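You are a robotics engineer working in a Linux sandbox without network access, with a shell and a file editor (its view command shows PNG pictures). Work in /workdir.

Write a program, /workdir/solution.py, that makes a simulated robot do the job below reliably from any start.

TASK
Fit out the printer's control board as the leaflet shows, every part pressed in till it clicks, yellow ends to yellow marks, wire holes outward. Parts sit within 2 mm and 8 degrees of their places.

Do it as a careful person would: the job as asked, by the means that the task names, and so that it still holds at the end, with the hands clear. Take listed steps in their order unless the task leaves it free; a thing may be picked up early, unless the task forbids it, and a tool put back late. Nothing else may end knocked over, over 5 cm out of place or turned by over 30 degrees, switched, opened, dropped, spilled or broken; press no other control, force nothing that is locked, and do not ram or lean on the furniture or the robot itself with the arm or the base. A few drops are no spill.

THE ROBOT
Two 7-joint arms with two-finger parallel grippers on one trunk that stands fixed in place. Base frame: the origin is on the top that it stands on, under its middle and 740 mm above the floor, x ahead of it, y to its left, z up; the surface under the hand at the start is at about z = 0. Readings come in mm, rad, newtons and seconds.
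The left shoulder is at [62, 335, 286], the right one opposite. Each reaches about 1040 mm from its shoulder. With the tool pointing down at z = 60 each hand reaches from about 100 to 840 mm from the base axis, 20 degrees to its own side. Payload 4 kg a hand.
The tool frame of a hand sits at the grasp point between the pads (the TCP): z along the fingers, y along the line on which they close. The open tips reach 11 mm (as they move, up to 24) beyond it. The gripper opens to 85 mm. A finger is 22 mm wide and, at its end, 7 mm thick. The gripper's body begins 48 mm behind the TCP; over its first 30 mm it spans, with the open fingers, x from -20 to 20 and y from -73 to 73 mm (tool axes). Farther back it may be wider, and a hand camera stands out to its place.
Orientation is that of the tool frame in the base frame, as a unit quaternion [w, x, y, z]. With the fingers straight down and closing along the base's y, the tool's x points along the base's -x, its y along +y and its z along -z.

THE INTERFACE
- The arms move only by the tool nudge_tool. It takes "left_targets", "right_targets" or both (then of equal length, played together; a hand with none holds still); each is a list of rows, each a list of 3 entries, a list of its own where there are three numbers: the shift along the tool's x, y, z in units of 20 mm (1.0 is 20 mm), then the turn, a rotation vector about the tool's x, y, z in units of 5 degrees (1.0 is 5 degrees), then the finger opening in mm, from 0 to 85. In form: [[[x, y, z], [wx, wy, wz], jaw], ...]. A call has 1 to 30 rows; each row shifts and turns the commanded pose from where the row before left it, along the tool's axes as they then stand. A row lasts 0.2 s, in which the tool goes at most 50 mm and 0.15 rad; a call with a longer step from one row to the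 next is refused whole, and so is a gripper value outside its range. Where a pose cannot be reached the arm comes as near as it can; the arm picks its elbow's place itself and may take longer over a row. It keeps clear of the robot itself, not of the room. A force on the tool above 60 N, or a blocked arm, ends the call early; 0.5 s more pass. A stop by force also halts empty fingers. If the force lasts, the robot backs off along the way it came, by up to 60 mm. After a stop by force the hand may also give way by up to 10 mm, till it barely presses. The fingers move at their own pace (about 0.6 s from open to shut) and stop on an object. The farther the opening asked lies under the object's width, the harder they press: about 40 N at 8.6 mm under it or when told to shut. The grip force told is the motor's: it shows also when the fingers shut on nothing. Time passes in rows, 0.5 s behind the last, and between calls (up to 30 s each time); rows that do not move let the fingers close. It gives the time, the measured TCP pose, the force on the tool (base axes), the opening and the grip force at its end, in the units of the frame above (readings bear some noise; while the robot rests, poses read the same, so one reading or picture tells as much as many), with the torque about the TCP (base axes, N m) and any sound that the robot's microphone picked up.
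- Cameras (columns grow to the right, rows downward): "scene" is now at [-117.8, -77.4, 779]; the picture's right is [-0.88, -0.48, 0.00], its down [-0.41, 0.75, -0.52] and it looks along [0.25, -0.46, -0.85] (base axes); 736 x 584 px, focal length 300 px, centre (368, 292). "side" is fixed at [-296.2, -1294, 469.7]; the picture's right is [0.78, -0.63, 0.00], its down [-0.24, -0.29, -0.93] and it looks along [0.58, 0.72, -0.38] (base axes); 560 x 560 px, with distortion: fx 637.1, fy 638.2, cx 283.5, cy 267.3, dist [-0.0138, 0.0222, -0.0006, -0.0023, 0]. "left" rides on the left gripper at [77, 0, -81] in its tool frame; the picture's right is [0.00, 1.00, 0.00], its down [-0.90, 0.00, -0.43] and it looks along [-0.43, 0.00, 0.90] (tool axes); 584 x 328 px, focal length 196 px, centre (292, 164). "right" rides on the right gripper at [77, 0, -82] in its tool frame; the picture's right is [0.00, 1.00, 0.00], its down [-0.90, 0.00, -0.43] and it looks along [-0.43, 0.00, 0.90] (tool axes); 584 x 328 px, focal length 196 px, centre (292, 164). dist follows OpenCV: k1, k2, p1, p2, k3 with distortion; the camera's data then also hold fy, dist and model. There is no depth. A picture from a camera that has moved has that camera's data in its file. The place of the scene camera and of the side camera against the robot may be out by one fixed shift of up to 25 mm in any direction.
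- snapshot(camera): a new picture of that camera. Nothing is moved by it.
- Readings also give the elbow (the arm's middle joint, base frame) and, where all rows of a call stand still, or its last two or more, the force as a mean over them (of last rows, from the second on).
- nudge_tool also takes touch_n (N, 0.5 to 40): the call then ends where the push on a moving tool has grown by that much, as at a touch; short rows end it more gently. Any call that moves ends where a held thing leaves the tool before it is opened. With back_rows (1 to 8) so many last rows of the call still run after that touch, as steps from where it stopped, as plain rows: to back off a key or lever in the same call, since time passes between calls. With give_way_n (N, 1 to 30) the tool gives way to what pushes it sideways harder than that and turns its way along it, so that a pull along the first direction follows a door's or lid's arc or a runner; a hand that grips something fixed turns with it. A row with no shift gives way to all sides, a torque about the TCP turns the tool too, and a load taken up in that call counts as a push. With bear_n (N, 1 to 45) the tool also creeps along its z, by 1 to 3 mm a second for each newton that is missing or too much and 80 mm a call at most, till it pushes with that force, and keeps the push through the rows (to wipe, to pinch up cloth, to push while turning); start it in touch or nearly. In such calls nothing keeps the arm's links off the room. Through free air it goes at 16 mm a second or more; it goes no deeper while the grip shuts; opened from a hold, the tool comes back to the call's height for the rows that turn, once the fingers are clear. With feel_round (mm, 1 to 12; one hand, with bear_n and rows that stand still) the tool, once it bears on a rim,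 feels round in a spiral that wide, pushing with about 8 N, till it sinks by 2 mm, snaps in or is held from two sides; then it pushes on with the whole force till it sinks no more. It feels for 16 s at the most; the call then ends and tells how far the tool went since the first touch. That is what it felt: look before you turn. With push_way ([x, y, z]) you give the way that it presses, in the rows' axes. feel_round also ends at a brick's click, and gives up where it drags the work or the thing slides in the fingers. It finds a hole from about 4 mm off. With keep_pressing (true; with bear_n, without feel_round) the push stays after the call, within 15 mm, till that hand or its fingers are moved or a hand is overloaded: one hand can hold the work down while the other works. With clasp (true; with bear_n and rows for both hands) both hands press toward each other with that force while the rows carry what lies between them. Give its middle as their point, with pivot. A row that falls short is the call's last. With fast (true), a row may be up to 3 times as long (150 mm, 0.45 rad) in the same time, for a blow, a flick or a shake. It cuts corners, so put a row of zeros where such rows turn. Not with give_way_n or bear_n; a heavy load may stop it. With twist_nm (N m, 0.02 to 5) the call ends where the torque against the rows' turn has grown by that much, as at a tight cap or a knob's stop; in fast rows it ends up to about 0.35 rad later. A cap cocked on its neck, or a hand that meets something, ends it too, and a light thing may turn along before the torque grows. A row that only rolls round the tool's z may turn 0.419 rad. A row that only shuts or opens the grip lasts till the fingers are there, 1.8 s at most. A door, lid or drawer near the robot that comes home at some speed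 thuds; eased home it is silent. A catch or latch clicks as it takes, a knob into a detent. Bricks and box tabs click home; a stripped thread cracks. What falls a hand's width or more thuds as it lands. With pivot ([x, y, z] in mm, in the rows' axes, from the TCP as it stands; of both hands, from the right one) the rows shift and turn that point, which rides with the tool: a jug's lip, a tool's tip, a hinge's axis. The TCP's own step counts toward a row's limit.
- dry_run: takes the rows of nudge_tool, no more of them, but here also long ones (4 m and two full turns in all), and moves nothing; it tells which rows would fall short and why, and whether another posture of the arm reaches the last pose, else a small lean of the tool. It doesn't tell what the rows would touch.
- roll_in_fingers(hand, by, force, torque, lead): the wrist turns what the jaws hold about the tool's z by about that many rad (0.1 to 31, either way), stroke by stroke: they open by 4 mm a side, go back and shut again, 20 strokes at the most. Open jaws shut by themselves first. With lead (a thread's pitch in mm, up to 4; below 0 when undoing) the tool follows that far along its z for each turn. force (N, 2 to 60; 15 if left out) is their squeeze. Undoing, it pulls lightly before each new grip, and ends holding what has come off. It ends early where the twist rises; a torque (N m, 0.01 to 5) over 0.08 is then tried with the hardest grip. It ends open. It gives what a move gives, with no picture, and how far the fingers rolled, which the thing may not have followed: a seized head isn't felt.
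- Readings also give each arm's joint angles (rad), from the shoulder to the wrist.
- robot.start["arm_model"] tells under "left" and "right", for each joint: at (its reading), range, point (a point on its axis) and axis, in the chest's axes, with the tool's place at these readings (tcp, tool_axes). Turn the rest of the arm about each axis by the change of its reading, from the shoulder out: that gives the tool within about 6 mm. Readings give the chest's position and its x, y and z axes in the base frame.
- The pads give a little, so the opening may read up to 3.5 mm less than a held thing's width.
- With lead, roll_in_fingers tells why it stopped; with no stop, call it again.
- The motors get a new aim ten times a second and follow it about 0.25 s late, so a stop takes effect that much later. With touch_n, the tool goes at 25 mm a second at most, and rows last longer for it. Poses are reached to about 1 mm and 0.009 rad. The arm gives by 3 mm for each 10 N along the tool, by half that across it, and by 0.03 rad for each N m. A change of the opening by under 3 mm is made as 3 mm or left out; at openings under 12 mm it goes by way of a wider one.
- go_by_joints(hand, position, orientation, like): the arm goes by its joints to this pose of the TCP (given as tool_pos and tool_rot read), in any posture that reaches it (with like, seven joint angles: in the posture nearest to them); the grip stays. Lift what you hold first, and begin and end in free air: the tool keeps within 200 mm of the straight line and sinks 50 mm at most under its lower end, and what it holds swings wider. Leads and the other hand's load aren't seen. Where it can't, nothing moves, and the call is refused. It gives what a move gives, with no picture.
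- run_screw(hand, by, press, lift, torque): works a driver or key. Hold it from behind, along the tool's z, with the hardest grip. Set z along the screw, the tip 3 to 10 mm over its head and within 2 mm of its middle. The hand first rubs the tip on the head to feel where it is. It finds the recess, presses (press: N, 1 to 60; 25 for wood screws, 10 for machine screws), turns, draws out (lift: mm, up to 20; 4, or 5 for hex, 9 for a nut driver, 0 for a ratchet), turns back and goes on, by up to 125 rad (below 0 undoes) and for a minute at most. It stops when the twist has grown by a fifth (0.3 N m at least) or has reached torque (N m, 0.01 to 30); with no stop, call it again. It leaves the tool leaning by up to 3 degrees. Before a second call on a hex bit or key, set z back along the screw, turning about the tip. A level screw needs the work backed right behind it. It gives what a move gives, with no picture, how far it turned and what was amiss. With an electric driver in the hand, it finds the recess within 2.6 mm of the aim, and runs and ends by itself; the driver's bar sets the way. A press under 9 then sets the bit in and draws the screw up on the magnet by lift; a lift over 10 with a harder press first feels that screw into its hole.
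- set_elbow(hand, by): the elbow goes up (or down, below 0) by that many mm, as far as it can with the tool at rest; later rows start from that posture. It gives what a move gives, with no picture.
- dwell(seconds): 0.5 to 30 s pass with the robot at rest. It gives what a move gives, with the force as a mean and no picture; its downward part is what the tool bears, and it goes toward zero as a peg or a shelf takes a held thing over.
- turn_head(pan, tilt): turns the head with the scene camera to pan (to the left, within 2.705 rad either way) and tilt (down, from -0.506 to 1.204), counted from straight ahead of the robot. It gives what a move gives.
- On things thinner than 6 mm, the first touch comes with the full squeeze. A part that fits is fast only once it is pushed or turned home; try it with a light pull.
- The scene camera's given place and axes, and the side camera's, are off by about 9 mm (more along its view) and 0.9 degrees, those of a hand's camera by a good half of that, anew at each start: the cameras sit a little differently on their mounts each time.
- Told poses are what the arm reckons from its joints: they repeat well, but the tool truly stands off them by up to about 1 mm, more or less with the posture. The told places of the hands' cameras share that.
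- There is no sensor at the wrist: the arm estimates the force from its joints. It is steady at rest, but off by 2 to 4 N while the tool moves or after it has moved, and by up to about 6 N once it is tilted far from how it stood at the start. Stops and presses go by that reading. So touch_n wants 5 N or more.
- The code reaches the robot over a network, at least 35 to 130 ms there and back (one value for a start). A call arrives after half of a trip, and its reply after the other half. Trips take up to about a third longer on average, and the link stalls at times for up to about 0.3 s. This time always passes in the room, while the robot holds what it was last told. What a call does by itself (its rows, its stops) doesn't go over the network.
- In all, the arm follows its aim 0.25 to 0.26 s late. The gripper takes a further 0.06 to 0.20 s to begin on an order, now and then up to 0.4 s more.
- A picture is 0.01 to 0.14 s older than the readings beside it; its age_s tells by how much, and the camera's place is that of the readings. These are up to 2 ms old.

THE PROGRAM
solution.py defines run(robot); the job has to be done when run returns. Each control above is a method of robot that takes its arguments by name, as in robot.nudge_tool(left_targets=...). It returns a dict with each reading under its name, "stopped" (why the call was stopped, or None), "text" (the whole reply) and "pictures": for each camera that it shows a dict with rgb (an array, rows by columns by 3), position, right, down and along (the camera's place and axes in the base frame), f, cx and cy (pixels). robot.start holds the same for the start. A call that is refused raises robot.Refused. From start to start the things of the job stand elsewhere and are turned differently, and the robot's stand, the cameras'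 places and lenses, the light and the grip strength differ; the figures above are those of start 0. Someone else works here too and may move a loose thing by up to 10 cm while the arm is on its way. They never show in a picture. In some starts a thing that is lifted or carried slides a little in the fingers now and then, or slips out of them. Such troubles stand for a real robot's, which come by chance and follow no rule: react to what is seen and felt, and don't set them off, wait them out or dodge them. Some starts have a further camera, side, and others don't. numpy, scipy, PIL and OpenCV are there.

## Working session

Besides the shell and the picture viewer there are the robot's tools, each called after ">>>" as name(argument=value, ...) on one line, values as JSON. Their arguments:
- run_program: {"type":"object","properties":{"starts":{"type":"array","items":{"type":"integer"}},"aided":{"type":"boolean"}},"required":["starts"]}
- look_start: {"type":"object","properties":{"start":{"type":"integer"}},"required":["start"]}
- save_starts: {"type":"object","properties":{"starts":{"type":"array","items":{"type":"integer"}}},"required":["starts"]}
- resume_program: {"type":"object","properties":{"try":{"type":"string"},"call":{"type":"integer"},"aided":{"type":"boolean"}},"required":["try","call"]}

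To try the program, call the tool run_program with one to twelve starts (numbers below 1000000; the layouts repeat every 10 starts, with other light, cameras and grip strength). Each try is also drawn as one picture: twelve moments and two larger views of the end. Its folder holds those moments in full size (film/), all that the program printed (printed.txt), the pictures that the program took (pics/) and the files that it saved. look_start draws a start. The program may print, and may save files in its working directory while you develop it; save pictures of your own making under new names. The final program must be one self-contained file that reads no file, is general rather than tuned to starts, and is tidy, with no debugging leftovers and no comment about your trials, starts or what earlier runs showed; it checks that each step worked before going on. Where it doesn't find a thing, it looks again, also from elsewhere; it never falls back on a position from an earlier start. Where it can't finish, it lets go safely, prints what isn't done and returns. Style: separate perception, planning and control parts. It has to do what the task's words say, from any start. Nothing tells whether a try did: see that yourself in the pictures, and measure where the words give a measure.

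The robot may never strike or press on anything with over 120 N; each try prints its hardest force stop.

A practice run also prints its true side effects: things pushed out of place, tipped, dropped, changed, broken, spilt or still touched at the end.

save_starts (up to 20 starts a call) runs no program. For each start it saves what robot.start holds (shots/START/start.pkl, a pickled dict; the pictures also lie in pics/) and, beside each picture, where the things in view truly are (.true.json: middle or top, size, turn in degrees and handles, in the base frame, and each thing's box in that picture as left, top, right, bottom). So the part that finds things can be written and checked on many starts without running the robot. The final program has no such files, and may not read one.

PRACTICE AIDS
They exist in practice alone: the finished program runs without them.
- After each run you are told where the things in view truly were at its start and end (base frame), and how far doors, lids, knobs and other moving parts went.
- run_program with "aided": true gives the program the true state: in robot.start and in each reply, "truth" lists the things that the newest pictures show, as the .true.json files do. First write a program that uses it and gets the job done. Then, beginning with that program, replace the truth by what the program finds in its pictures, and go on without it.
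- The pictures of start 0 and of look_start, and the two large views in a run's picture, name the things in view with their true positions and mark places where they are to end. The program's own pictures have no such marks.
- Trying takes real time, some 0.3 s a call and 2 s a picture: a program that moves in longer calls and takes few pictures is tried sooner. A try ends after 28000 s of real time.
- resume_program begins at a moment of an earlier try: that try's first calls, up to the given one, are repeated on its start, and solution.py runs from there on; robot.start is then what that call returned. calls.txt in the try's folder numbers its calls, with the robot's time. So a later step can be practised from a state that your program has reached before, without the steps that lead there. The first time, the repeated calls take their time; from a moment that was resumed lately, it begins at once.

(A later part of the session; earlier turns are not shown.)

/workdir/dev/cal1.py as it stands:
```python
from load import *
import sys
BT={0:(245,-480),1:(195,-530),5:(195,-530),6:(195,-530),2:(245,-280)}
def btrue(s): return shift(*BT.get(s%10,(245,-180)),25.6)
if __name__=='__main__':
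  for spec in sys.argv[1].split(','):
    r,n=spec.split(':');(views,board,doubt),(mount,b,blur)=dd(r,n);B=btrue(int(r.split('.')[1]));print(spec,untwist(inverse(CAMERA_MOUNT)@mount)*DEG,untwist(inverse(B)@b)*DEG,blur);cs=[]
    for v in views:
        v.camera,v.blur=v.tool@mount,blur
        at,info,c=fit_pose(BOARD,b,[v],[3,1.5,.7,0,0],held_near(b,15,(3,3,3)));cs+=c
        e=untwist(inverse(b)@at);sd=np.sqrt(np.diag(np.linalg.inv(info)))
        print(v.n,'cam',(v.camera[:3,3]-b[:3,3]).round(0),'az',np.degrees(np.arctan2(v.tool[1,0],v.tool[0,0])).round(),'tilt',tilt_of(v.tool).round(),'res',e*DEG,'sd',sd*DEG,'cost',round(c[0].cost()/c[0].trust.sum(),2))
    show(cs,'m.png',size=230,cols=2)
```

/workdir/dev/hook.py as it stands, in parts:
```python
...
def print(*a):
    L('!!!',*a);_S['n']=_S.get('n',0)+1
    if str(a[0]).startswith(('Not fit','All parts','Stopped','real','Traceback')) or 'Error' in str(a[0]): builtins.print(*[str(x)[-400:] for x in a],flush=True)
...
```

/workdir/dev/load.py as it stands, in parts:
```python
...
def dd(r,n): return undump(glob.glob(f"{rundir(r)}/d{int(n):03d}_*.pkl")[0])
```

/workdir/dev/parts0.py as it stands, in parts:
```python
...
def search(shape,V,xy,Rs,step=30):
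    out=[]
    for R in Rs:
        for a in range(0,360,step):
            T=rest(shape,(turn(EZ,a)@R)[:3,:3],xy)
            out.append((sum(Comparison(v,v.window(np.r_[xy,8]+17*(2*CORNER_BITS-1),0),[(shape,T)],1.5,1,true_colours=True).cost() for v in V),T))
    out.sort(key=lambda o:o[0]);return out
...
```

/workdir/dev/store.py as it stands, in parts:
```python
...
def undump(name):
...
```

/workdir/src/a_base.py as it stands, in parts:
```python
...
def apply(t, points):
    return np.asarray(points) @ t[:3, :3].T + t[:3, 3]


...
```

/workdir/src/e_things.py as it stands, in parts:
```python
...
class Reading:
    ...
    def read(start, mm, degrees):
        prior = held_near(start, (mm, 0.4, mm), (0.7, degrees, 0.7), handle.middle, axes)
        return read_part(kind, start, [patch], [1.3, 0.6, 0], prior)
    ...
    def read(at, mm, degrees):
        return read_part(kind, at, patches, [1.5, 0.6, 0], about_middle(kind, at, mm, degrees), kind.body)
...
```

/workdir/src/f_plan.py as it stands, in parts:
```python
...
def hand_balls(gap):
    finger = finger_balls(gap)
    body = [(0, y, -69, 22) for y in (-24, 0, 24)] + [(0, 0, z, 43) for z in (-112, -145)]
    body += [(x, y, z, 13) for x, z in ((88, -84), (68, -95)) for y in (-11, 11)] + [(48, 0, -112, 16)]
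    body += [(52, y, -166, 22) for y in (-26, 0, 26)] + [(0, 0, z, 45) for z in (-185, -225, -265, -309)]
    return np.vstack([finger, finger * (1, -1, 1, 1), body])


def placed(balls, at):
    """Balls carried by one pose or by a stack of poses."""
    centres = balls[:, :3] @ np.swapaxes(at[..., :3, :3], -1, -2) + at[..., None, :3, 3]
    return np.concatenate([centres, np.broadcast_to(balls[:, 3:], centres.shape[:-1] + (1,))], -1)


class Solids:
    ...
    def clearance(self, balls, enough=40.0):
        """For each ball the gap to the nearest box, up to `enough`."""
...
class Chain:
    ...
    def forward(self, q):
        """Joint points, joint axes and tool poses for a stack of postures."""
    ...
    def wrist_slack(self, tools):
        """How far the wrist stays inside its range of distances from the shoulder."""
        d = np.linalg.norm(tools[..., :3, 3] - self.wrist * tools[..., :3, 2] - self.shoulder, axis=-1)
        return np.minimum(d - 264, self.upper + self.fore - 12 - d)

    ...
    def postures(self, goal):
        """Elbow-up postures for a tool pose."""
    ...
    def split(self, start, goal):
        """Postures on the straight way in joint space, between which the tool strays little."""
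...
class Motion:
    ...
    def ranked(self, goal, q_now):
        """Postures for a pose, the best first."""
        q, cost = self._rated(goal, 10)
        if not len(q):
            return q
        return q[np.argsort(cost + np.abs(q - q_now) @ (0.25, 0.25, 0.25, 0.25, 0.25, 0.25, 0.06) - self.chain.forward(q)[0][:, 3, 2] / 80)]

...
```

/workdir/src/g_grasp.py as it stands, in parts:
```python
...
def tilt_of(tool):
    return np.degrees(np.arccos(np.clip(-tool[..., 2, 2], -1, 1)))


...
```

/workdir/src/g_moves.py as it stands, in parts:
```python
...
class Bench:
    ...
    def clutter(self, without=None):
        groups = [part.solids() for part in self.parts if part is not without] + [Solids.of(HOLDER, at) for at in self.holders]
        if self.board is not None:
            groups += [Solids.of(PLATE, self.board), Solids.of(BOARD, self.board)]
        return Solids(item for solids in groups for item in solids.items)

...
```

```bash
cd /workdir && sed -i "s/-e 's\/<carry_out\/\/'/-e 's\/: the force on the tool changed by.*}\/\/' -e 's\/<carry_out\/\/'/" dev/lg && for p in "11 298 311" "11 448 461" "11 514 526" "11 888 901" "15 1204 1217" "16 566 579" "17 540 553" "17 592 604"; do set -- $p; echo "== $p"; W=170 dev/lg 18.$1 $2 $3 | grep -v "^ view"; done
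```

```text
== 11 298 311
 #235 512 nu2 l [255.5 -282.2 36.2] F [0.5 -2.7 0.6] g 25.2 _pick
 CONF d042_conf 54 [-0.5 1. -0.] 0.8deg expl 0.74 TRUE stepper driver d[1.5 -1. -0.3] yaw-27.0 tilt100
 #237 514 nu7 l [268.3 -288.9 29.9] F [-2. -3.2 2.4] g 25.2 t11 STOP feel_along<_pick
 #238 515 nu1 l [266.9 -287.7 30.1] F [0.7 -4.2 3.] g 25.2 feel_along<_pick
 #239 516 nu5 l [265.2 -289. 29.8] F [-1.6 -3.5 2.8] g 25.2 t11 STOP feel_along<_pick
 CONF d043_conf 55 [0.1 -0.1 -0.] 0.0deg expl 0.73 TRUE stepper driver d[1.4 -0.8 -0.3] yaw-27.0 tilt100
 #241 518 nu4 l [239.7 -274. 42.9] F [-0.6 -2.7 -0.2] g 25.2 _let_go_where_it_lies<_pick
!!! Y: the fingers did not get round the stepper driver
== 11 448 461
 #357 786 nu2 l [256.5 -282.9 36.3] F [-1. -3.2 1.2] g 24.8 _pick
 CONF d057_conf 75 [-0.8 0.7 -0.] 0.4deg expl 0.71 TRUE stepper driver d[0.9 -0.9 -0.1] yaw-27.0 tilt100
 #359 787 nu7 l [268.3 -288.7 30.] F [1.3 -2.4 1.] g 24.8 t11 STOP feel_along<_pick
 #360 788 nu1 l [266.9 -287.6 30.5] F [2.5 -4.3 3.] g 24.8 feel_along<_pick
 #361 790 nu6 l [265.6 -287.4 28.9] F [-1.1 -1.8 3.5] g 24.8 t11 STOP feel_along<_pick
 CONF d058_conf 76 [-0.2 -0.2 -0.] 0.1deg expl 0.71 TRUE stepper driver d[1.1 -0.7 -0.1] yaw-27.0 tilt100
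 #363 791 nu4 l [239.1 -273.2 43.4] F [-1. -3.2 0.4] g 24.8 _let_go_where_it_lies<_pick
!!! Z1: the fingers did not get round the stepper driver
== 11 514 526
 #413 899 nu2 l [255.9 -283.5 36.6] F [-0.6 -3.3 1.3] g 24.8 _pick
 CONF d064_conf 88 [-0.5 1. -0.] 0.3deg expl 0.72 TRUE stepper driver d[1. -1.5 0.] yaw-27.0 tilt100
 #415 901 nu7 l [267.7 -288.6 29.5] F [-1.2 -1.7 4.2] g 24.8 t11 STOP feel_along<_pick
 #416 902 nu1 l [266.6 -286.7 29.8] F [0.6 -3.7 3.8] g 24.8 feel_along<_pick
 #417 903 nu6 l [265.3 -288.3 29.1] F [-1.1 -3.9 3.8] g 24.8 t11 STOP feel_along<_pick
 CONF d065_conf 89 [-0.3 -0.6 -0.] 0.1deg expl 0.74 TRUE stepper driver d[1.2 -0.9 0.] yaw-27.0 tilt100
 #419 905 nu4 l [238.5 -273. 43.1] F [-2.2 -2.2 -0.6] g 24.8 _let_go_where_it_lies<_pick
!!! Z1: the fingers did not get round the stepper driver
== 11 888 901
 #704 1399 nu2 l [343.3 -547.7 42.2] F [-2.5 -2.1 1.2] g 30.8 _pick
 CONF d115_conf 165 [-0.4 0.5 -0.] 0.1deg expl 0.80 TRUE blade fuse d[0.7 0.1 0.7] yaw-75.0 tilt87
 #706 1401 nu7 l [350. -575. 33.4] F [-2.3 2.3 9.4] g 30.8 t11 feel_along<_pick
 CONF d116_conf 166 [0.2 -0. 0.] 0.2deg expl 0.11 TRUE blade fuse d[0.5 0.1 0.7] yaw-75.0 tilt87
 #708 1403 nu4 l [342.7 -548.1 43.4] F [-1.9 -2.7 -0.7] g 30.8 _let_go_where_it_lies<_pick
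!!! 15A: the fingers did not get round the 15 A fuse
== 15 1204 1217
 #939 1913 nu2 l [282.6 -306.9 38.] F [0.1 1.1 -1.] g 30.8 _pick
 CONF d125_conf 174 [-0.3 0.3 0.] 0.3deg expl 0.88 TRUE blade fuse d[0.1 -0.5 0.7] yaw-46.0 tilt87
 #941 1915 nu7 l [295.3 -319.7 26.5] F [1.8 2.9 2.4] g 30.8 t11 STOP feel_along<_pick
 #942 1916 nu1 l [294.9 -319.3 27.3] F [4.2 0.3 1.9] g 30.8 feel_along<_pick
 #943 1917 nu4 l [294.4 -319.5 27.8] F [1.8 0.6 -2.8] g 30.8 t11 STOP feel_along<_pick
 CONF d126_conf 175 [0.1 -0.3 0.] 0.1deg expl 0.84 TRUE blade fuse d[0. -0.2 0.7] yaw-46.0 tilt87
 #945 1919 nu4 l [273.7 -298.4 43.6] F [1.6 2. -1.2] g 30.8 _let_go_where_it_lies<_pick
!!! 10A: the fingers did not get round the 10 A fuse
== 16 566 579
 #432 881 nu2 r [72.6 -627.8 112.1] F [1.9 0.6 -2.7] g 31.2 _pick
 #436 894 nu2 r [94.3 -663.5 36.3] F [1.2 -0.4 -4.2] g 31.2 _pick
 CONF d074_conf 97 [-0.3 -0. -0.] 0.6deg expl 0.70 TRUE blade fuse d[-0. -0.2 0.7] yaw121.0 tilt87
 #438 897 nu7 r [83.2 -645.8 26.5] F [1.7 -0.2 1.1] g 31.2 t11 STOP feel_along<_pick
 #439 898 nu1 r [84.1 -646.6 27.7] F [-0.7 0.6 1.7] g 31.2 feel_along<_pick
 #440 899 nu4 r [83.9 -646.4 25.7] F [1.5 0.2 -1.4] g 31.2 t11 STOP feel_along<_pick
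 CONF d075_conf 98 [-0.3 -0.1 0.] 0.0deg expl 0.63 TRUE blade fuse d[0.3 -0.1 0.7] yaw121.0 tilt87
 #442 901 nu4 r [98.6 -671.2 42.4] F [2. 1.3 -3.] g 31.2 _let_go_where_it_lies<_pick
!!! 20A: the fingers did not get round the 20 A fuse
== 17 540 553
 #428 967 nu1 l [197.9 -96.2 113.9] F [-1.1 0.4 1.1] g 25.2 _pick
 #432 977 nu2 l [138.8 -45.1 42.4] F [4.8 1. -0.8] g 25.5 _pick
 CONF d066_conf 92 [-0.3 0.8 0.] 0.7deg expl 0.62 TRUE extruder driver d[0.1 -1.4 -0.2] yaw119.0 tilt100
 #434 979 nu7 l [134. -38.8 38.6] F [5.3 2.4 0.9] g 25.5 t11 STOP feel_along<_pick
 #435 980 nu1 l [135. -39.8 39.5] F [4.4 5.9 6.7] g 25.5 feel_along<_pick
 #436 981 nu7 l [134.4 -39.8 37.8] F [5.2 0.6 -0.3] g 25.5 t11 STOP feel_along<_pick
 CONF d067_conf 93 [-0.4 0.1 -0.] 0.1deg expl 0.68 TRUE extruder driver d[0.4 -1.5 -0.2] yaw119.0 tilt100
 #438 983 nu4 l [148. -63.3 58.7] F [4.2 2.9 -0.9] g 25.5 _let_go_where_it_lies<_pick
!!! E: the fingers did not get round the extruder driver
== 17 592 604
 #475 1073 nu2 l [137.3 -44.4 42.4] F [4.6 2.2 0.5] g 25.5 _pick
 CONF d073_conf 102 [-0.1 0.3 -0.] 0.0deg expl 0.61 TRUE extruder driver d[0.2 -1.4 -0.3] yaw119.0 tilt100
 #477 1075 nu7 l [135.2 -39.6 38.3] F [3.6 1.9 2.] g 25.5 t11 STOP feel_along<_pick
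 #478 1076 nu1 l [135.4 -39.9 39.4] F [4.9 4.9 5.5] g 25.5 feel_along<_pick
 #479 1077 nu7 l [135.6 -40.3 38.4] F [3.8 1.6 -1.1] g 25.5 t11 STOP feel_along<_pick
 CONF d074_conf 103 [-0.2 -0.3 -0.] 0.2deg expl 0.65 TRUE extruder driver d[0.4 -1.1 -0.3] yaw119.0 tilt100
 #481 1079 nu4 l [149. -64. 59.4] F [4.8 2.6 -1.5] g 25.5 _let_go_where_it_lies<_pick
!!! E: the fingers did not get round the extruder driver
```

```bash
cd /workdir && cat dev/load.py dev/store.py dev/vi.py dev/fm.py; ls runs/018_start11 | grep -v "pkl" ; for p in "11 311" "15 1217" "16 579" "17 553" "11 901" "10 489"; do set -- $p; head -$2 runs/018_start$1/log.txt | grep MOVE | tail -1; done
```

```text
import os
os.environ["OMP_NUM_THREADS"]=os.environ["OPENBLAS_NUM_THREADS"]="1"
"""executes the src files in one namespace (development)"""
import glob,pickle,os,time
def _load(g,upto='z'):
    for f in sorted(glob.glob('/workdir/src/*.py')):
        if os.path.basename(f)[0]<=upto: exec(compile(open(f).read(),f,'exec'),g)
_load(globals())
np.set_printoptions(precision=2,suppress=True,linewidth=170)
_a=np.radians(25.5)
NOM=pose(np.array([[0,1,0],[-np.cos(_a),0,-np.sin(_a)],[-np.sin(_a),0,np.cos(_a)]]).T,(77,0,-81.5))
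def shots(run,tags=None):
    D=[pickle.load(open(f,'rb')) for f in sorted(glob.glob(f'/workdir/runs/{run}*/shot*.pkl'))]
    return [d for d in D if tags is None or d['tag'] in tags.split(',')]
def told(d):
    u,_,v=np.linalg.svd(np.c_[d['right'],d['down'],d['along']]); return pose(u@v,d['position'])
def mkview(d,corr=np.eye(4),blur=.6,grey=None):
    rgb=d['rgb'].astype('f')
    if grey is None:
        hsv=cv2.cvtColor(d['rgb'],cv2.COLOR_RGB2HSV)[:190]; m=(hsv[...,1]<45)&(hsv[...,2]>60)&(hsv[...,2]<170)
        grey=np.median(rgb[:190][m],0)
    free=np.ones(rgb.shape[:2],'f');free[190:]=0
    T=told(d)
    return View(rgb/np.float32(grey),T@corr,d['f'],np.array([d['cx']-.5,d['cy']-.5]),blur,T@inverse(NOM),d['state'][d['hand']+'_finger_gap'],d['hand'],free)
def show(cs,out,scale=4,cols=2,size=None):
    ims=[]
    for c in cs:
        im=np.hstack([c.image,c.drawn,1+c.left*c.trust[...,None]*1.5]);s=scale if size is None else size/c.image.shape[0]
        ims.append(cv2.resize((np.clip(im/2.2,0,1)**.8*255).astype('u1')[...,::-1],None,fx=s,fy=s,interpolation=cv2.INTER_CUBIC))
    tile(ims,out,cols)
def tile(ims,out,cols):
    h=max(i.shape[0] for i in ims);w=max(i.shape[1] for i in ims);rows=(len(ims)+cols-1)//cols
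    M=np.zeros((rows*h,cols*w,3),np.uint8)
    for k,i in enumerate(ims): M[k//cols*h:k//cols*h+i.shape[0],k%cols*w:k%cols*w+i.shape[1]]=i
    cv2.imwrite('/workdir/pics/'+out,M)
exec(open('/workdir/dev/store.py').read())
DEG=np.r_[1,1,1,57.3,57.3,57.3]
def pic(v): return (np.clip(v.rgb/2.2,0,1)**.8*255).astype('u1')[...,::-1]
def rundir(r): 
    a=str(r).split('.');return glob.glob(f'/workdir/runs/{int(a[0]):03d}_start'+(a[1] if a[1:] else '*'))[0]
def dd(r,n): return undump(glob.glob(f"{rundir(r)}/d{int(n):03d}_*.pkl")[0])
import pickle,weakref,io,os
_RGB={}
def _named():
    N={}
    for k in KINDS:
        N[id(k)]=('kind',k.name);N[id(k.shape)]=('shape',k.name);N[id(k.body)]=('body',k.name)
        for i,h in enumerate(k.handles): N[id(h)]=('handle',k.name,i)
    return N
class _P(pickle.Pickler):
    N=_named()
    def persistent_id(s,o):
        if id(o) in s.N: return s.N[id(o)]
        if isinstance(o,View):
            e=_RGB.get(id(o.rgb))
            if e and e[1]() is o.rgb:
                return ('view',e[0],o.camera,o.blur,np.packbits(o.free>0))
        if isinstance(o,(Part,Bench,Seat,Move,Grasp,Solids,Blob,Reading,Motion,Chain,TopMap)): 
            return None
    def reducer_override(s,o):
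        if isinstance(o,type) and o.__name__ in globals() and globals()[o.__name__] is o and o.__name__ not in('Rotation',): return (eval,('__import__("load").'+o.__name__,))
        return NotImplemented
def dump(name,o):
    with open(name,'wb') as f: _P(f).dump(o)
def getview(d,n):
    m=pickle.load(open(f'{d}/v{n:03d}.pkl','rb'));g=m.pop('grey');tr=m.pop('truth');tag=m.pop('tag')
    m['rgb']=np.float32(cv2.imdecode(m['rgb'],1))/np.float32(g);m['free']=np.unpackbits(m['free'])[:328*584].reshape(328,584).astype('f')
    v=View(**m);v.n=n;v.truth=tr;v.tag=tag;return v
def undump(name):
    d=os.path.dirname(name);K={k.name:k for k in KINDS}
    class U(pickle.Unpickler):
        def persistent_load(s,p):
            if p[0]=='view':
                v=getview(d,p[1]);v.camera,v.blur=p[2:4];v.free=np.unpackbits(p[4])[:328*584].reshape(328,584).astype('f');return v
            k=K[p[1]];return k if p[0]=='kind' else k.handles[p[2]] if p[0]=='handle' else getattr(k,p[0])
    return U(open(name,'rb')).load()
# vi.py run[.start] idx,idx,... cols scale [x0 y0 x1 y1]
from load import *
import sys
run,idx,cols,sc=sys.argv[1:5];c=list(map(int,sys.argv[5:9]));ims=[]
for i in idx.split(','):
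    v=getview(rundir(run),int(i));im=pic(v)
    if c: im=im[c[1]:c[3],c[0]:c[2]]
    im=cv2.resize(im,None,fx=float(sc),fy=float(sc),interpolation=cv2.INTER_CUBIC);cv2.putText(im,f'{i} {v.tag[:14]}',(3,14),0,.45,(0,255,255),1);ims.append(im)
tile(ims,'m.png',int(cols))
# fm.py RUN [new] : top maps with furniture and the survey mosaic
from load import *
import sys,re
from cal1 import btrue
ims=[]
for d in sorted(glob.glob(f'/workdir/runs/{int(sys.argv[1]):03d}_*')):
    s=int(d.split('start')[1]);f=glob.glob(d+'/d*_sur.pkl')
    if not f: continue
    bench,top=undump(f[0]);mount=undump(sorted(glob.glob(d+'/d*_cal.pkl'))[1])[1][0]
    V=[getview(d,n) for n in range(1,12)];V=[replace(v,camera=v.tool@mount) for v in V if abs(v.camera[2,2])>.97 and v.camera[2,3]>300]
    best=np.full(GRID.shape[:2],1e9);M=np.zeros((*GRID.shape[:2],3))
    for v in V:
        w=from_above(v,1)>.9;dist=np.where(w,abs(GRID[...,1]-v.camera[1,3]),1e9);im=np.dstack([from_above(v,v.rgb[...,i]) for i in range(3)]);m=dist<best;M[m]=im[m];best[m]=dist[m]
    M=(np.clip(M/2.2,0,1)**.8*255).astype('u1')[...,::-1].copy()
    if len(sys.argv)>2:
        top=TopMap()
        for v in V: top.add(v,bare_top(v))
        bench.parts=[];bench.furniture=top.furniture(bench.clutter())
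    for z,col in((10,(0,0,255)),(120,(0,255,255)),(230,(255,255,0))):
        ins=(bench.furniture.clearance(np.dstack([GRID[...,:2],np.full(GRID.shape[:2],z),np.zeros(GRID.shape[:2])]))<0).astype('u1')
        M[(ins>0)&(cv2.erode(ins,np.ones((3,3),'u1'))==0)]=col
    M[top.bare&grown(~top.bare,1)]=(0,200,0)
    rows=abs(YS-btrue(s)[1,3])<600;M=cv2.resize(M[rows].transpose(1,0,2)[::-1,::-1][:130],None,fx=2,fy=2,interpolation=cv2.INTER_NEAREST);cv2.putText(M,str(s),(5,250),0,.7,(0,255,255),2);ims.append(M)
tile(ims,'m.png',3)
calls.txt
film
film.png
log.txt
pics
printed.txt
solution.py
 MOVE d041_plan Y stepper driver [ 307.1 -308.     7.3] left h0 tilt 68>32 cost 4.6 [2.3 2.3] SEAT 0.7s pad [-4.6  0.  26.1]
 MOVE d124_plan 10A 10 A fuse [ 316.1 -341.9    2.3] left h0 tilt 67>20 cost 7.4 [1.9 2.3] SEAT 0.2s pad [-9.8  0.  22.4]
 MOVE d073_plan 20A 20 A fuse [  68.3 -619.8    2.3] right h0 tilt 67>20 cost 4.4 [1.9 3.1] SEAT 0.4s pad [-9.4 -0.  23.2]
 MOVE d063_plan E extruder driver [109.2   2.6   7.2] left h0 tilt 60>40 cost 8.3 [1.9 1.5] SEAT 2.3s pad [-2.6  0.  27.7]
 MOVE d114_plan 15A 15 A fuse [ 355.6 -596.6    2.3] left h0 tilt 59>28 cost 6.6 [2.  1.9] SEAT 0.3s pad [-7.4  0.  26.8]
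 MOVE d055_plan Z2 stepper driver [ 380.1 -211.7    7.1] left h0 tilt 68>32 cost 6.1 [2.2 2.3] SEAT 0.9s pad [-4.6  0.  26.1]
```

```bash
cd /workdir/dev && cat > t_stop.py <<'E'
from load import *
for r,n,stop in (('18.11',41,(268.3,-288.9,29.9)),('18.15',124,(295.3,-319.7,26.5)),('18.16',73,(83.2,-645.8,26.5)),('18.17',63,(134,-38.8,38.6)),('18.11',114,(350,-575,33.4)),('18.10',55,(335.4,-203,30))):
    bench,motions,hc,part,seat,m=dd(r,n)
    tool=m.start@m.grasp.tool;mo=motions[m.hand]
    at=tool.copy();at[:3,3]=stop
    print(r,'goal',tool[:3,3],'left',(np.array(stop)-tool[:3,3])@tool[:3,:3],'x',tool[:3,0],'y',tool[:3,1],'z',tool[:3,2])
    b=placed(hand_balls(m.grasp.handle.width+12),at);h=b[:,2]-b[:,3];hb=hand_balls(m.grasp.handle.width+12)
    i=np.argsort(h)[:1];print('  lowest',hb[i],h[i]);big=hb[:,3]>0;i=np.flatnonzero(big)[np.argsort(h[big])[:3]];print('  lowest big',hb[i].tolist(),h[i])
    c=bench.clutter(part).clearance(b);i=c.argmin();print('  clutter',hb[i],c[i])
    q=mo.ranked(at,mo.chain.postures(at)[0])[0];P=mo.chain.forward(q)[0][0];print('  q',q,'wrist',P[5],'elbow',P[3],'slack',mo.chain.wrist_slack(at))
E
python3 t_stop.py; grep -n "^23[4-9]\b\|^ *23[4-9][ .:]" ../runs/018_start11/calls.txt | cut -c1-400
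```

```text
18.11 goal [ 282.05 -296.46   20.47] left [  2.88   0.03 -18.08] x [ 0.33 -0.18  0.93] y [-0.48 -0.88 -0.  ] z [ 0.81 -0.45 -0.37]
  lowest [[-11.    19.45  24.1    0.  ]] [10.69]
  lowest big [[-12.0, 19.95, -21.897570104241623, 8.0], [-12.0, -19.95, -21.897570104241623, 8.0], [-5.0, 19.45, 0.10242989575837669, 6.0]] [18.96 18.96 19.22]
  clutter [ -9.    37.45 -26.9    8.  ] 12.186847686767578
  q [ 1.31  1.29 -0.56  1.65  2.12  1.51 -2.64] wrist [  16.96 -150.32  145.73] elbow [169.46 -58.49 404.89] slack 221.12153862952334
18.15 goal [ 302.44 -327.42   20.37] left [  1.46  -0.14 -12.09] x [ 0.27 -0.29  0.92] y [-0.73 -0.69 -0.  ] z [ 0.63 -0.67 -0.4 ]
  lowest [[-11.    22.4   23.68   0.  ]] [7.]
  lowest big [[-5.0, 22.4, -0.3240791870127637, 6.0], [-5.0, -22.4, -0.3240791870127637, 6.0], [-12.0, 22.9, -22.324079187012764, 8.0]] [16.03 16.05 16.33]
  clutter [   0.    0. -112.   43.] 15.05703353881836
  q [ 1.3   1.18 -0.27  1.79 -0.7  -1.17  0.34] wrist [  99.79 -113.52  149.2 ] elbow [171.33 -42.4  447.05] slack 201.9103458198643
18.16 goal [  78.8  -637.72   20.34] left [  2.01  -0.27 -10.88] x [-0.2   0.34  0.92] y [ 0.86  0.5  -0.  ] z [-0.46  0.79 -0.4 ]
  lowest [[-11.    22.4   23.68   0.  ]] [7.01]
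  lowest big [[-5.0, 22.4, -0.3240791870127637, 6.0], [-5.0, -22.4, -0.3240791870127637, 6.0], [-12.0, 22.9, -22.324079187012764, 8.0]] [16.04 16.04 16.34]
  clutter [ -9.   -55.85 -62.    11.  ] 9.000057220458984
  q [-1.01  1.34  0.56  1.26 -0.12  1.75 -2.62] wrist [ 226.37 -891.2   149.28] elbow [ 274.12 -680.45  377.71] slack 122.28272619477445
18.17 goal [124.51 -20.56  22.41] left [  3.77  -0.66 -25.89] x [-0.25  0.43  0.87] y [0.87 0.49 0.  ] z [-0.42  0.76 -0.5 ]
  lowest [[-11.   -19.45  24.1    0.  ]] [17.02]
  lowest big [[-5.0, -19.45, 0.10242989575837669, 6.0], [-5.0, 19.45, 0.10242989575837669, 6.0], [-12.0, -19.95, -21.897570104241623, 8.0]] [28.2  28.24 31.11]
  clutter [   0.    0. -112.   43.] 16.764598846435547
  q [ 1.13  1.31 -0.27  1.01  0.01  1.86  2.85] wrist [ 265.63 -272.45  193.1 ] elbow [238.35 -34.55 396.88] slack 79.8833472627141
18.11 goal [ 350.03 -575.07   22.76] left [ 9.05  0.01 -5.6 ] x [ 0.13 -0.5   0.85] y [-0.97 -0.25 -0.  ] z [ 0.22 -0.83 -0.52]
  lowest [[-11.    22.4   23.68   0.  ]] [11.69]
  lowest big [[-5.0, 22.4, -0.3240791870127637, 6.0], [-5.0, -22.4, -0.3240791870127637, 6.0], [-6.0, 26.4, -10.324079187012764, 7.0]] [23.3  23.3  26.64]
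  clutter [  0.   0. -69.  22.] 23.647197723388672
  q [ 1.09  1.47 -0.56  0.68  1.61  0.16 -1.05] wrist [ 283.51 -319.3   194.6 ] elbow [259.66 -37.56 332.11] slack 30.52326412732316
18.10 goal [ 352.86 -207.47   20.28] left [  2.28  -0.41 -20.34] x [ 0.36 -0.08  0.93] y [-0.23 -0.97 -0.  ] z [ 0.9  -0.21 -0.37]
  lowest [[-11.    19.45  24.1    0.  ]] [10.79]
  lowest big [[-12.0, 19.95, -21.897570104241623, 8.0], [-12.0, -19.95, -21.897570104241623, 8.0], [-5.0, 19.45, 0.10242989575837669, 6.0]] [19.05 19.05 19.32]
  clutter [   0.    0. -112.   43.] 15.956001281738281
  q [ 1.22  1.28 -0.56  1.7   1.96  1.6  -2.75] wrist [  55.75 -138.2   145.69] elbow [203.24 -46.2  407.72] slack 224.64742095110012
234:234 510.8 s go_by_joints
235:235 511.9 s nudge_tool
236:236 512.0 s snapshot
237:237 513.8 s nudge_tool
238:238 514.6 s nudge_tool
239:239 515.8 s nudge_tool
```

```bash
cd /workdir/dev && python3 vi.py 18.11 54,55 2 1.5
```

```text
(no output)
```

View /workdir/pics/m.png

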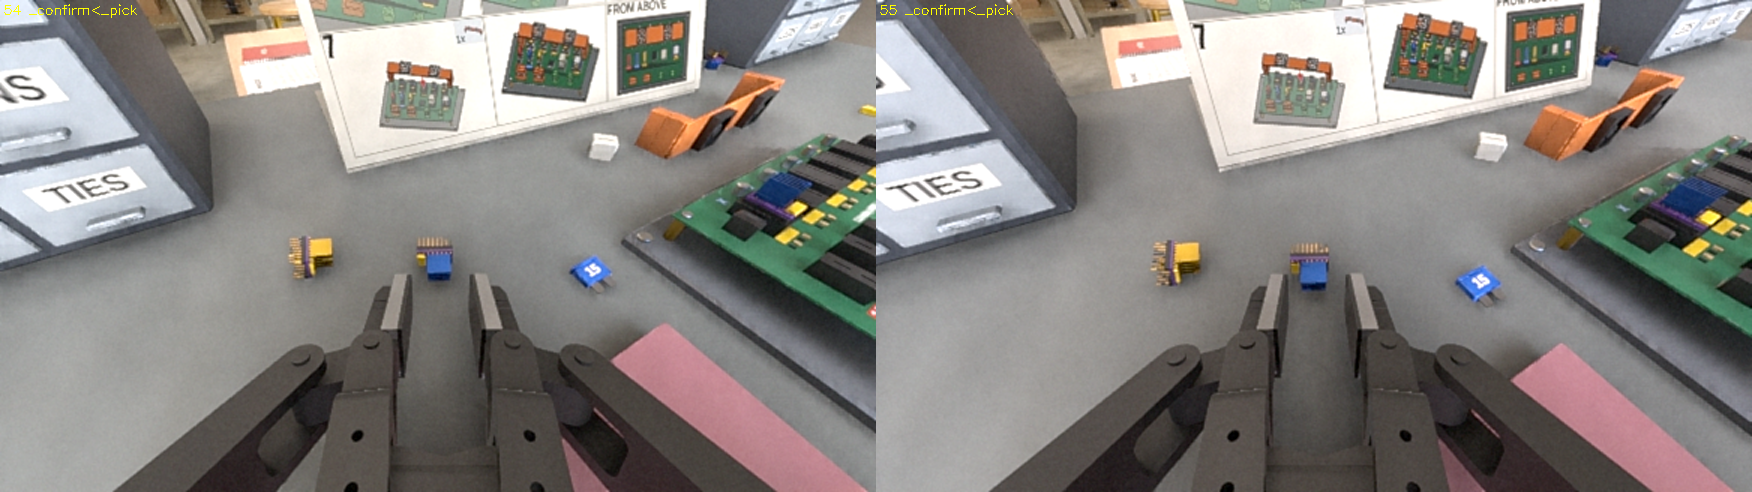

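```bash
cd /workdir && ls runs/018_start11/film runs/018_start11/pics | head -30; python3 -c "
import cv2,glob
for f in ['start0/pics/000_side.png','start0/pics/000_scene.png']+glob.glob('runs/018_start11/film/*')[:1]: print(f,cv2.imread(f).shape)
import numpy as np
a=cv2.resize(cv2.imread('start0/pics/000_side.png'),None,fx=1.7,fy=1.7,interpolation=cv2.INTER_CUBIC);b=cv2.resize(cv2.imread('start0/pics/000_scene.png'),None,fx=952/584,fy=952/584,interpolation=cv2.INTER_CUBIC)
cv2.imwrite('pics/m.png',np.hstack([a,b[:952]]))"
```

```text
runs/018_start11/film:
00_0s.png
01_53s.png
02_183s.png
03_298s.png
04_462s.png
05_723s.png
06_1107s.png
07_1363s.png
08_1676s.png
09_2064s.png
10_2814s.png
11_3198s.png

runs/018_start11/pics:
000_left.json
000_left.png
000_right.json
000_right.png
000_scene.json
000_scene.png
000_side.json
000_side.png
008_right.json
008_right.png
011_right.json
011_right.png
013_right.json
013_right.png
017_right.json
start0/pics/000_side.png (560, 560, 3)
start0/pics/000_scene.png (584, 736, 3)
runs/018_start11/film/09_2064s.png (400, 640, 3)
```

View /workdir/pics/m.png

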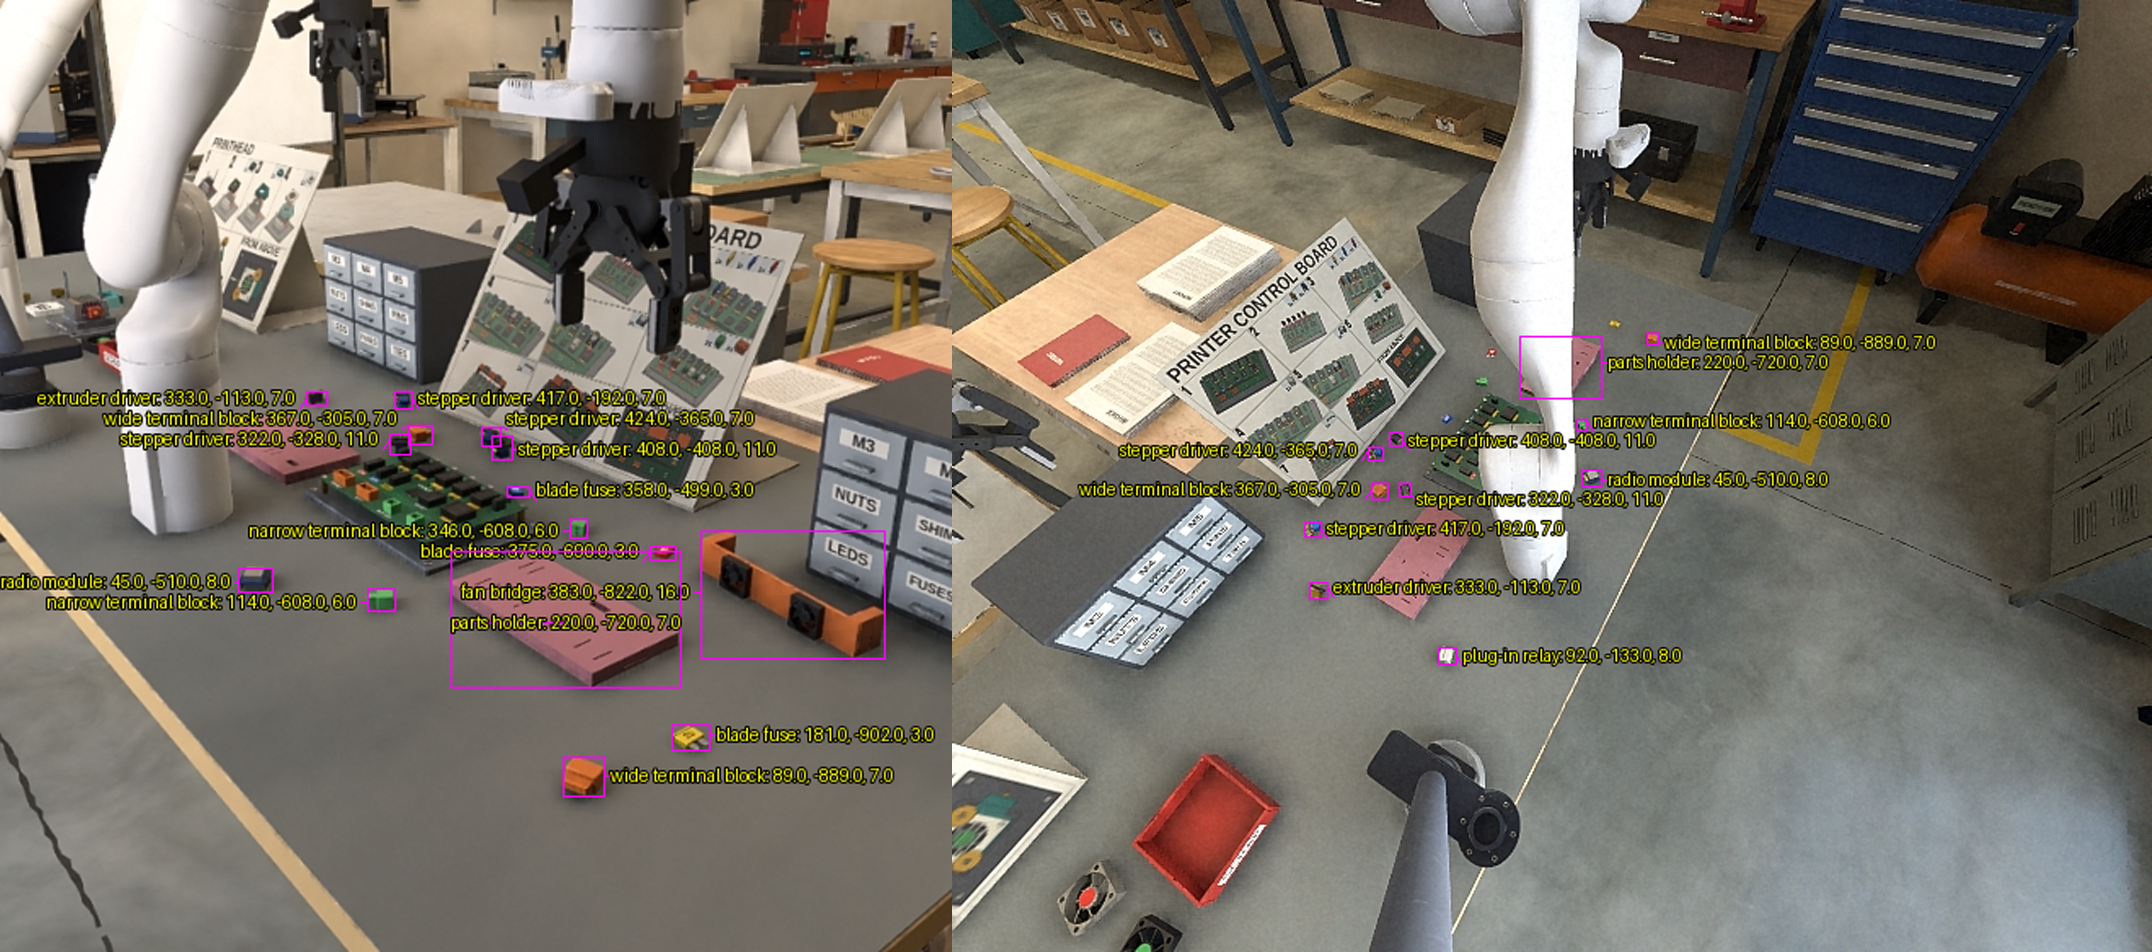

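```bash
cd /workdir/dev && cat > t_stop.py <<'E'
from load import *
import re
for d in sorted(glob.glob('/workdir/runs/01[678]_*')):
    Ls=open(d+'/log.txt').read().split('\n')
    for i,l in enumerate(Ls):
        m=re.match(r' MOVE (d\d+_plan)',l)
        if not m: continue
        try: o=undump(f'{d}/{m[1]}.pkl')
        except Exception as e: continue
        mv=[x for x in o if isinstance(x,Move)]
        if not mv: continue
        mv=mv[0];tool=mv.start@mv.grasp.tool
        if tilt_of(tool)<54: continue
        out='';stops=[]
        for k in Ls[i+1:]:
            if 'grip<' in k: out='grip';break
            if k.startswith('!!!') or k.startswith(' MOVE'): out=k[-50:];break
            if 'stopped in row' in k: stops.append(np.array(re.search(r'\[(.*?)\]',k)[1].split(),float)-tool[:3,3])
        s=np.sign(tool[2,0])
        print(d[-11:],m[1][:4],mv.hand[0],f'tilt {tilt_of(tool):.0f} xz {tool[2,0]:.2f} yz {tool[2,1]:.2f} z {tool[2,3]:.1f} h {apply(tool,(-77,0,-110))[2]:.1f}',out,[round(float(x[2]),1) for x in stops])
E
python3 t_stop.py | sort -k13 -g -t' ' | head -70
```

```text
017_start13 d309 l tilt 70 xz 0.94 yz -0.00 z 19.8 h -15.0 grip []
017_start18 d212 l tilt 70 xz 0.94 yz 0.00 z 19.7 h -15.0 grip []
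017_start12 d168 r tilt 70 xz 0.94 yz -0.00 z 21.3 h -13.2 grip []
017_start17 d056 r tilt 69 xz 0.93 yz 0.00 z 20.0 h -12.3 grip []
017_start11 d022 l tilt 69 xz 0.93 yz -0.00 z 20.1 h -11.8 grip []
017_start10 d035 r tilt 68 xz 0.93 yz 0.00 z 20.4 h -10.5 grip []
017_start13 d140 r tilt 68 xz 0.93 yz -0.00 z 20.2 h -10.5 grip []
017_start17 d071 r tilt 68 xz 0.93 yz 0.00 z 19.9 h -10.5 grip []
017_start13 d063 r tilt 68 xz 0.93 yz -0.01 z 20.3 h -10.3 grip []
017_start11 d080 r tilt 68 xz 0.93 yz 0.00 z 20.3 h -10.2 grip []
018_start11 d045 l tilt 68 xz 0.93 yz 0.00 z 20.3 h -10.2 grip []
018_start11 d056 l tilt 68 xz 0.93 yz -0.00 z 20.2 h -10.2 : the fingers did not get round the stepper driver [9.8, 8.7]
017_start11 d011 r tilt 68 xz 0.93 yz -0.00 z 20.4 h -10.1 grip []
017_start13 d149 r tilt 68 xz 0.93 yz -0.00 z 20.2 h -10.1 grip []
017_start17 d024 r tilt 68 xz 0.93 yz -0.00 z 20.2 h -10.1 grip []
017_start18 d045 r tilt 68 xz 0.93 yz -0.00 z 20.0 h -10.1 grip []
017_start10 d071 l tilt 68 xz 0.93 yz 0.00 z 20.2 h -10.0 : the fingers did not get round the stepper driver [9.6, 8.7]
018_start10 d050 r tilt 68 xz 0.93 yz 0.00 z 20.3 h -10.0 grip []
018_start10 d055 l tilt 68 xz 0.93 yz -0.00 z 20.3 h -10.0 : the fingers did not get round the stepper driver [10.2, 10.5]
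018_start17 d043 r tilt 68 xz 0.93 yz 0.00 z 20.2 h -10.0 grip []
017_start18 d061 r tilt 68 xz 0.93 yz -0.00 z 20.2 h -9.9 grip []
018_start10 d018 l tilt 68 xz 0.93 yz -0.00 z 20.5 h -9.9 : the fingers did not get round the stepper driver [9.5, 9.6]
018_start10 d059 l tilt 68 xz 0.93 yz -0.00 z 20.3 h -9.9 : the fingers did not get round the stepper driver [8.3, 8.5]
018_start11 d063 l tilt 68 xz 0.93 yz -0.00 z 20.3 h -9.9 : the fingers did not get round the stepper driver [9.2, 8.8]
018_start13 d028 r tilt 68 xz 0.93 yz -0.00 z 20.3 h -9.9 : the stepper driver no longer lies as it was seen []
018_start17 d014 r tilt 68 xz 0.93 yz 0.00 z 20.4 h -9.9 grip []
018_start17 d024 r tilt 68 xz 0.93 yz -0.00 z 20.5 h -9.9 grip []
017_start10 d025 l tilt 68 xz 0.93 yz -0.00 z 20.4 h -9.8 : the fingers did not get round the stepper driver [10.0, 9.7]
017_start15 d059 r tilt 68 xz 0.93 yz 0.00 z 20.4 h -9.8 grip []
018_start11 d010 r tilt 68 xz 0.93 yz -0.00 z 20.5 h -9.8 grip []
018_start11 d041 l tilt 68 xz 0.93 yz -0.00 z 20.5 h -9.8 : the fingers did not get round the stepper driver [9.4, 9.3]
018_start13 d019 r tilt 68 xz 0.93 yz -0.00 z 20.5 h -9.8 grip []
018_start14 d025 r tilt 68 xz 0.93 yz 0.00 z 20.5 h -9.8 grip []
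018_start14 d063 r tilt 68 xz 0.93 yz 0.00 z 20.5 h -9.8 grip []
018_start15 d021 r tilt 68 xz 0.93 yz -0.00 z 20.5 h -9.8 grip []
018_start15 d043 r tilt 68 xz 0.93 yz -0.00 z 20.5 h -9.8 grip []
018_start15 d065 r tilt 68 xz 0.93 yz 0.00 z 20.5 h -9.8 grip []
018_start17 d058 r tilt 68 xz 0.93 yz 0.00 z 20.5 h -9.8 grip []
018_start18 d067 r tilt 68 xz 0.93 yz -0.00 z 20.5 h -9.8 grip []
017_start13 d027 r tilt 68 xz 0.93 yz 0.00 z 20.2 h -9.7 grip []
017_start15 d022 l tilt 68 xz 0.93 yz 0.00 z 20.5 h -9.7 grip []
017_start15 d040 r tilt 68 xz 0.93 yz 0.00 z 20.6 h -9.7 the right hand found no way to [ 286. -251.   37.] []
017_start18 d028 r tilt 68 xz 0.93 yz -0.00 z 20.3 h -9.7 grip []
018_start12 d016 r tilt 68 xz 0.93 yz -0.00 z 20.5 h -9.7 grip []
018_start12 d026 r tilt 68 xz 0.93 yz 0.00 z 20.6 h -9.7 grip []
018_start15 d032 l tilt 68 xz 0.93 yz 0.00 z 20.5 h -9.7 grip []
018_start18 d022 r tilt 68 xz 0.93 yz -0.00 z 20.5 h -9.7 grip []
017_start10 d067 l tilt 68 xz 0.93 yz 0.00 z 20.6 h -9.6 : the fingers did not get round the stepper driver [9.4, 9.3]
017_start12 d039 r tilt 68 xz 0.93 yz -0.00 z 20.3 h -9.6 grip []
017_start10 d053 r tilt 68 xz 0.93 yz -0.00 z 20.5 h -9.5 grip []
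017_start13 d054 r tilt 68 xz 0.93 yz 0.00 z 20.5 h -9.5 grip []
017_start15 d093 r tilt 68 xz 0.93 yz 0.00 z 20.5 h -9.5 grip []
017_start14 d018 r tilt 68 xz 0.93 yz 0.00 z 20.5 h -9.4 grip []
017_start17 d046 r tilt 68 xz 0.93 yz -0.00 z 20.6 h -9.4 : the stepper driver no longer lies as it was seen []
017_start14 d142 r tilt 67 xz 0.92 yz -0.00 z 20.3 h -7.5 grip []
017_start19 d169 l tilt 67 xz 0.92 yz 0.00 z 20.4 h -7.5 ! 10A: the fingers did not get round the 10 A fuse [7.2, 7.6]
017_start12 d123 r tilt 67 xz 0.92 yz -0.00 z 20.3 h -6.7 grip []
017_start15 d152 l tilt 67 xz 0.92 yz 0.00 z 20.4 h -6.7 grip []
018_start14 d108 r tilt 67 xz 0.92 yz 0.00 z 20.4 h -6.7 grip []
018_start15 d124 l tilt 67 xz 0.92 yz -0.00 z 20.4 h -6.7 ! 10A: the fingers did not get round the 10 A fuse [6.1, 7.4]
018_start16 d073 r tilt 67 xz 0.92 yz -0.00 z 20.3 h -6.7 ! 20A: the fingers did not get round the 20 A fuse [6.2, 5.4]
018_start11 d140 l tilt 67 xz 0.92 yz -0.00 z 20.4 h -6.6 grip []
018_start14 d113 r tilt 67 xz 0.92 yz 0.00 z 20.4 h -6.6 grip []
018_start16 d110 l tilt 67 xz 0.92 yz -0.00 z 20.4 h -6.5 grip []
017_start10 d166 l tilt 67 xz 0.92 yz -0.00 z 20.6 h -6.3 grip []
017_start19 d239 l tilt 66 xz 0.92 yz -0.00 z 21.0 h -5.1 grip []
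018_start14 d171 l tilt 66 xz 0.91 yz -0.00 z 20.9 h -4.7 grip []
017_start14 d253 l tilt 66 xz 0.91 yz -0.00 z 21.0 h -4.6 grip []
017_start10 d087 r tilt 66 xz 0.91 yz -0.00 z 21.2 h -4.0 grip []
018_start12 d040 r tilt 66 xz 0.91 yz 0.00 z 21.4 h -3.9 grip []
```

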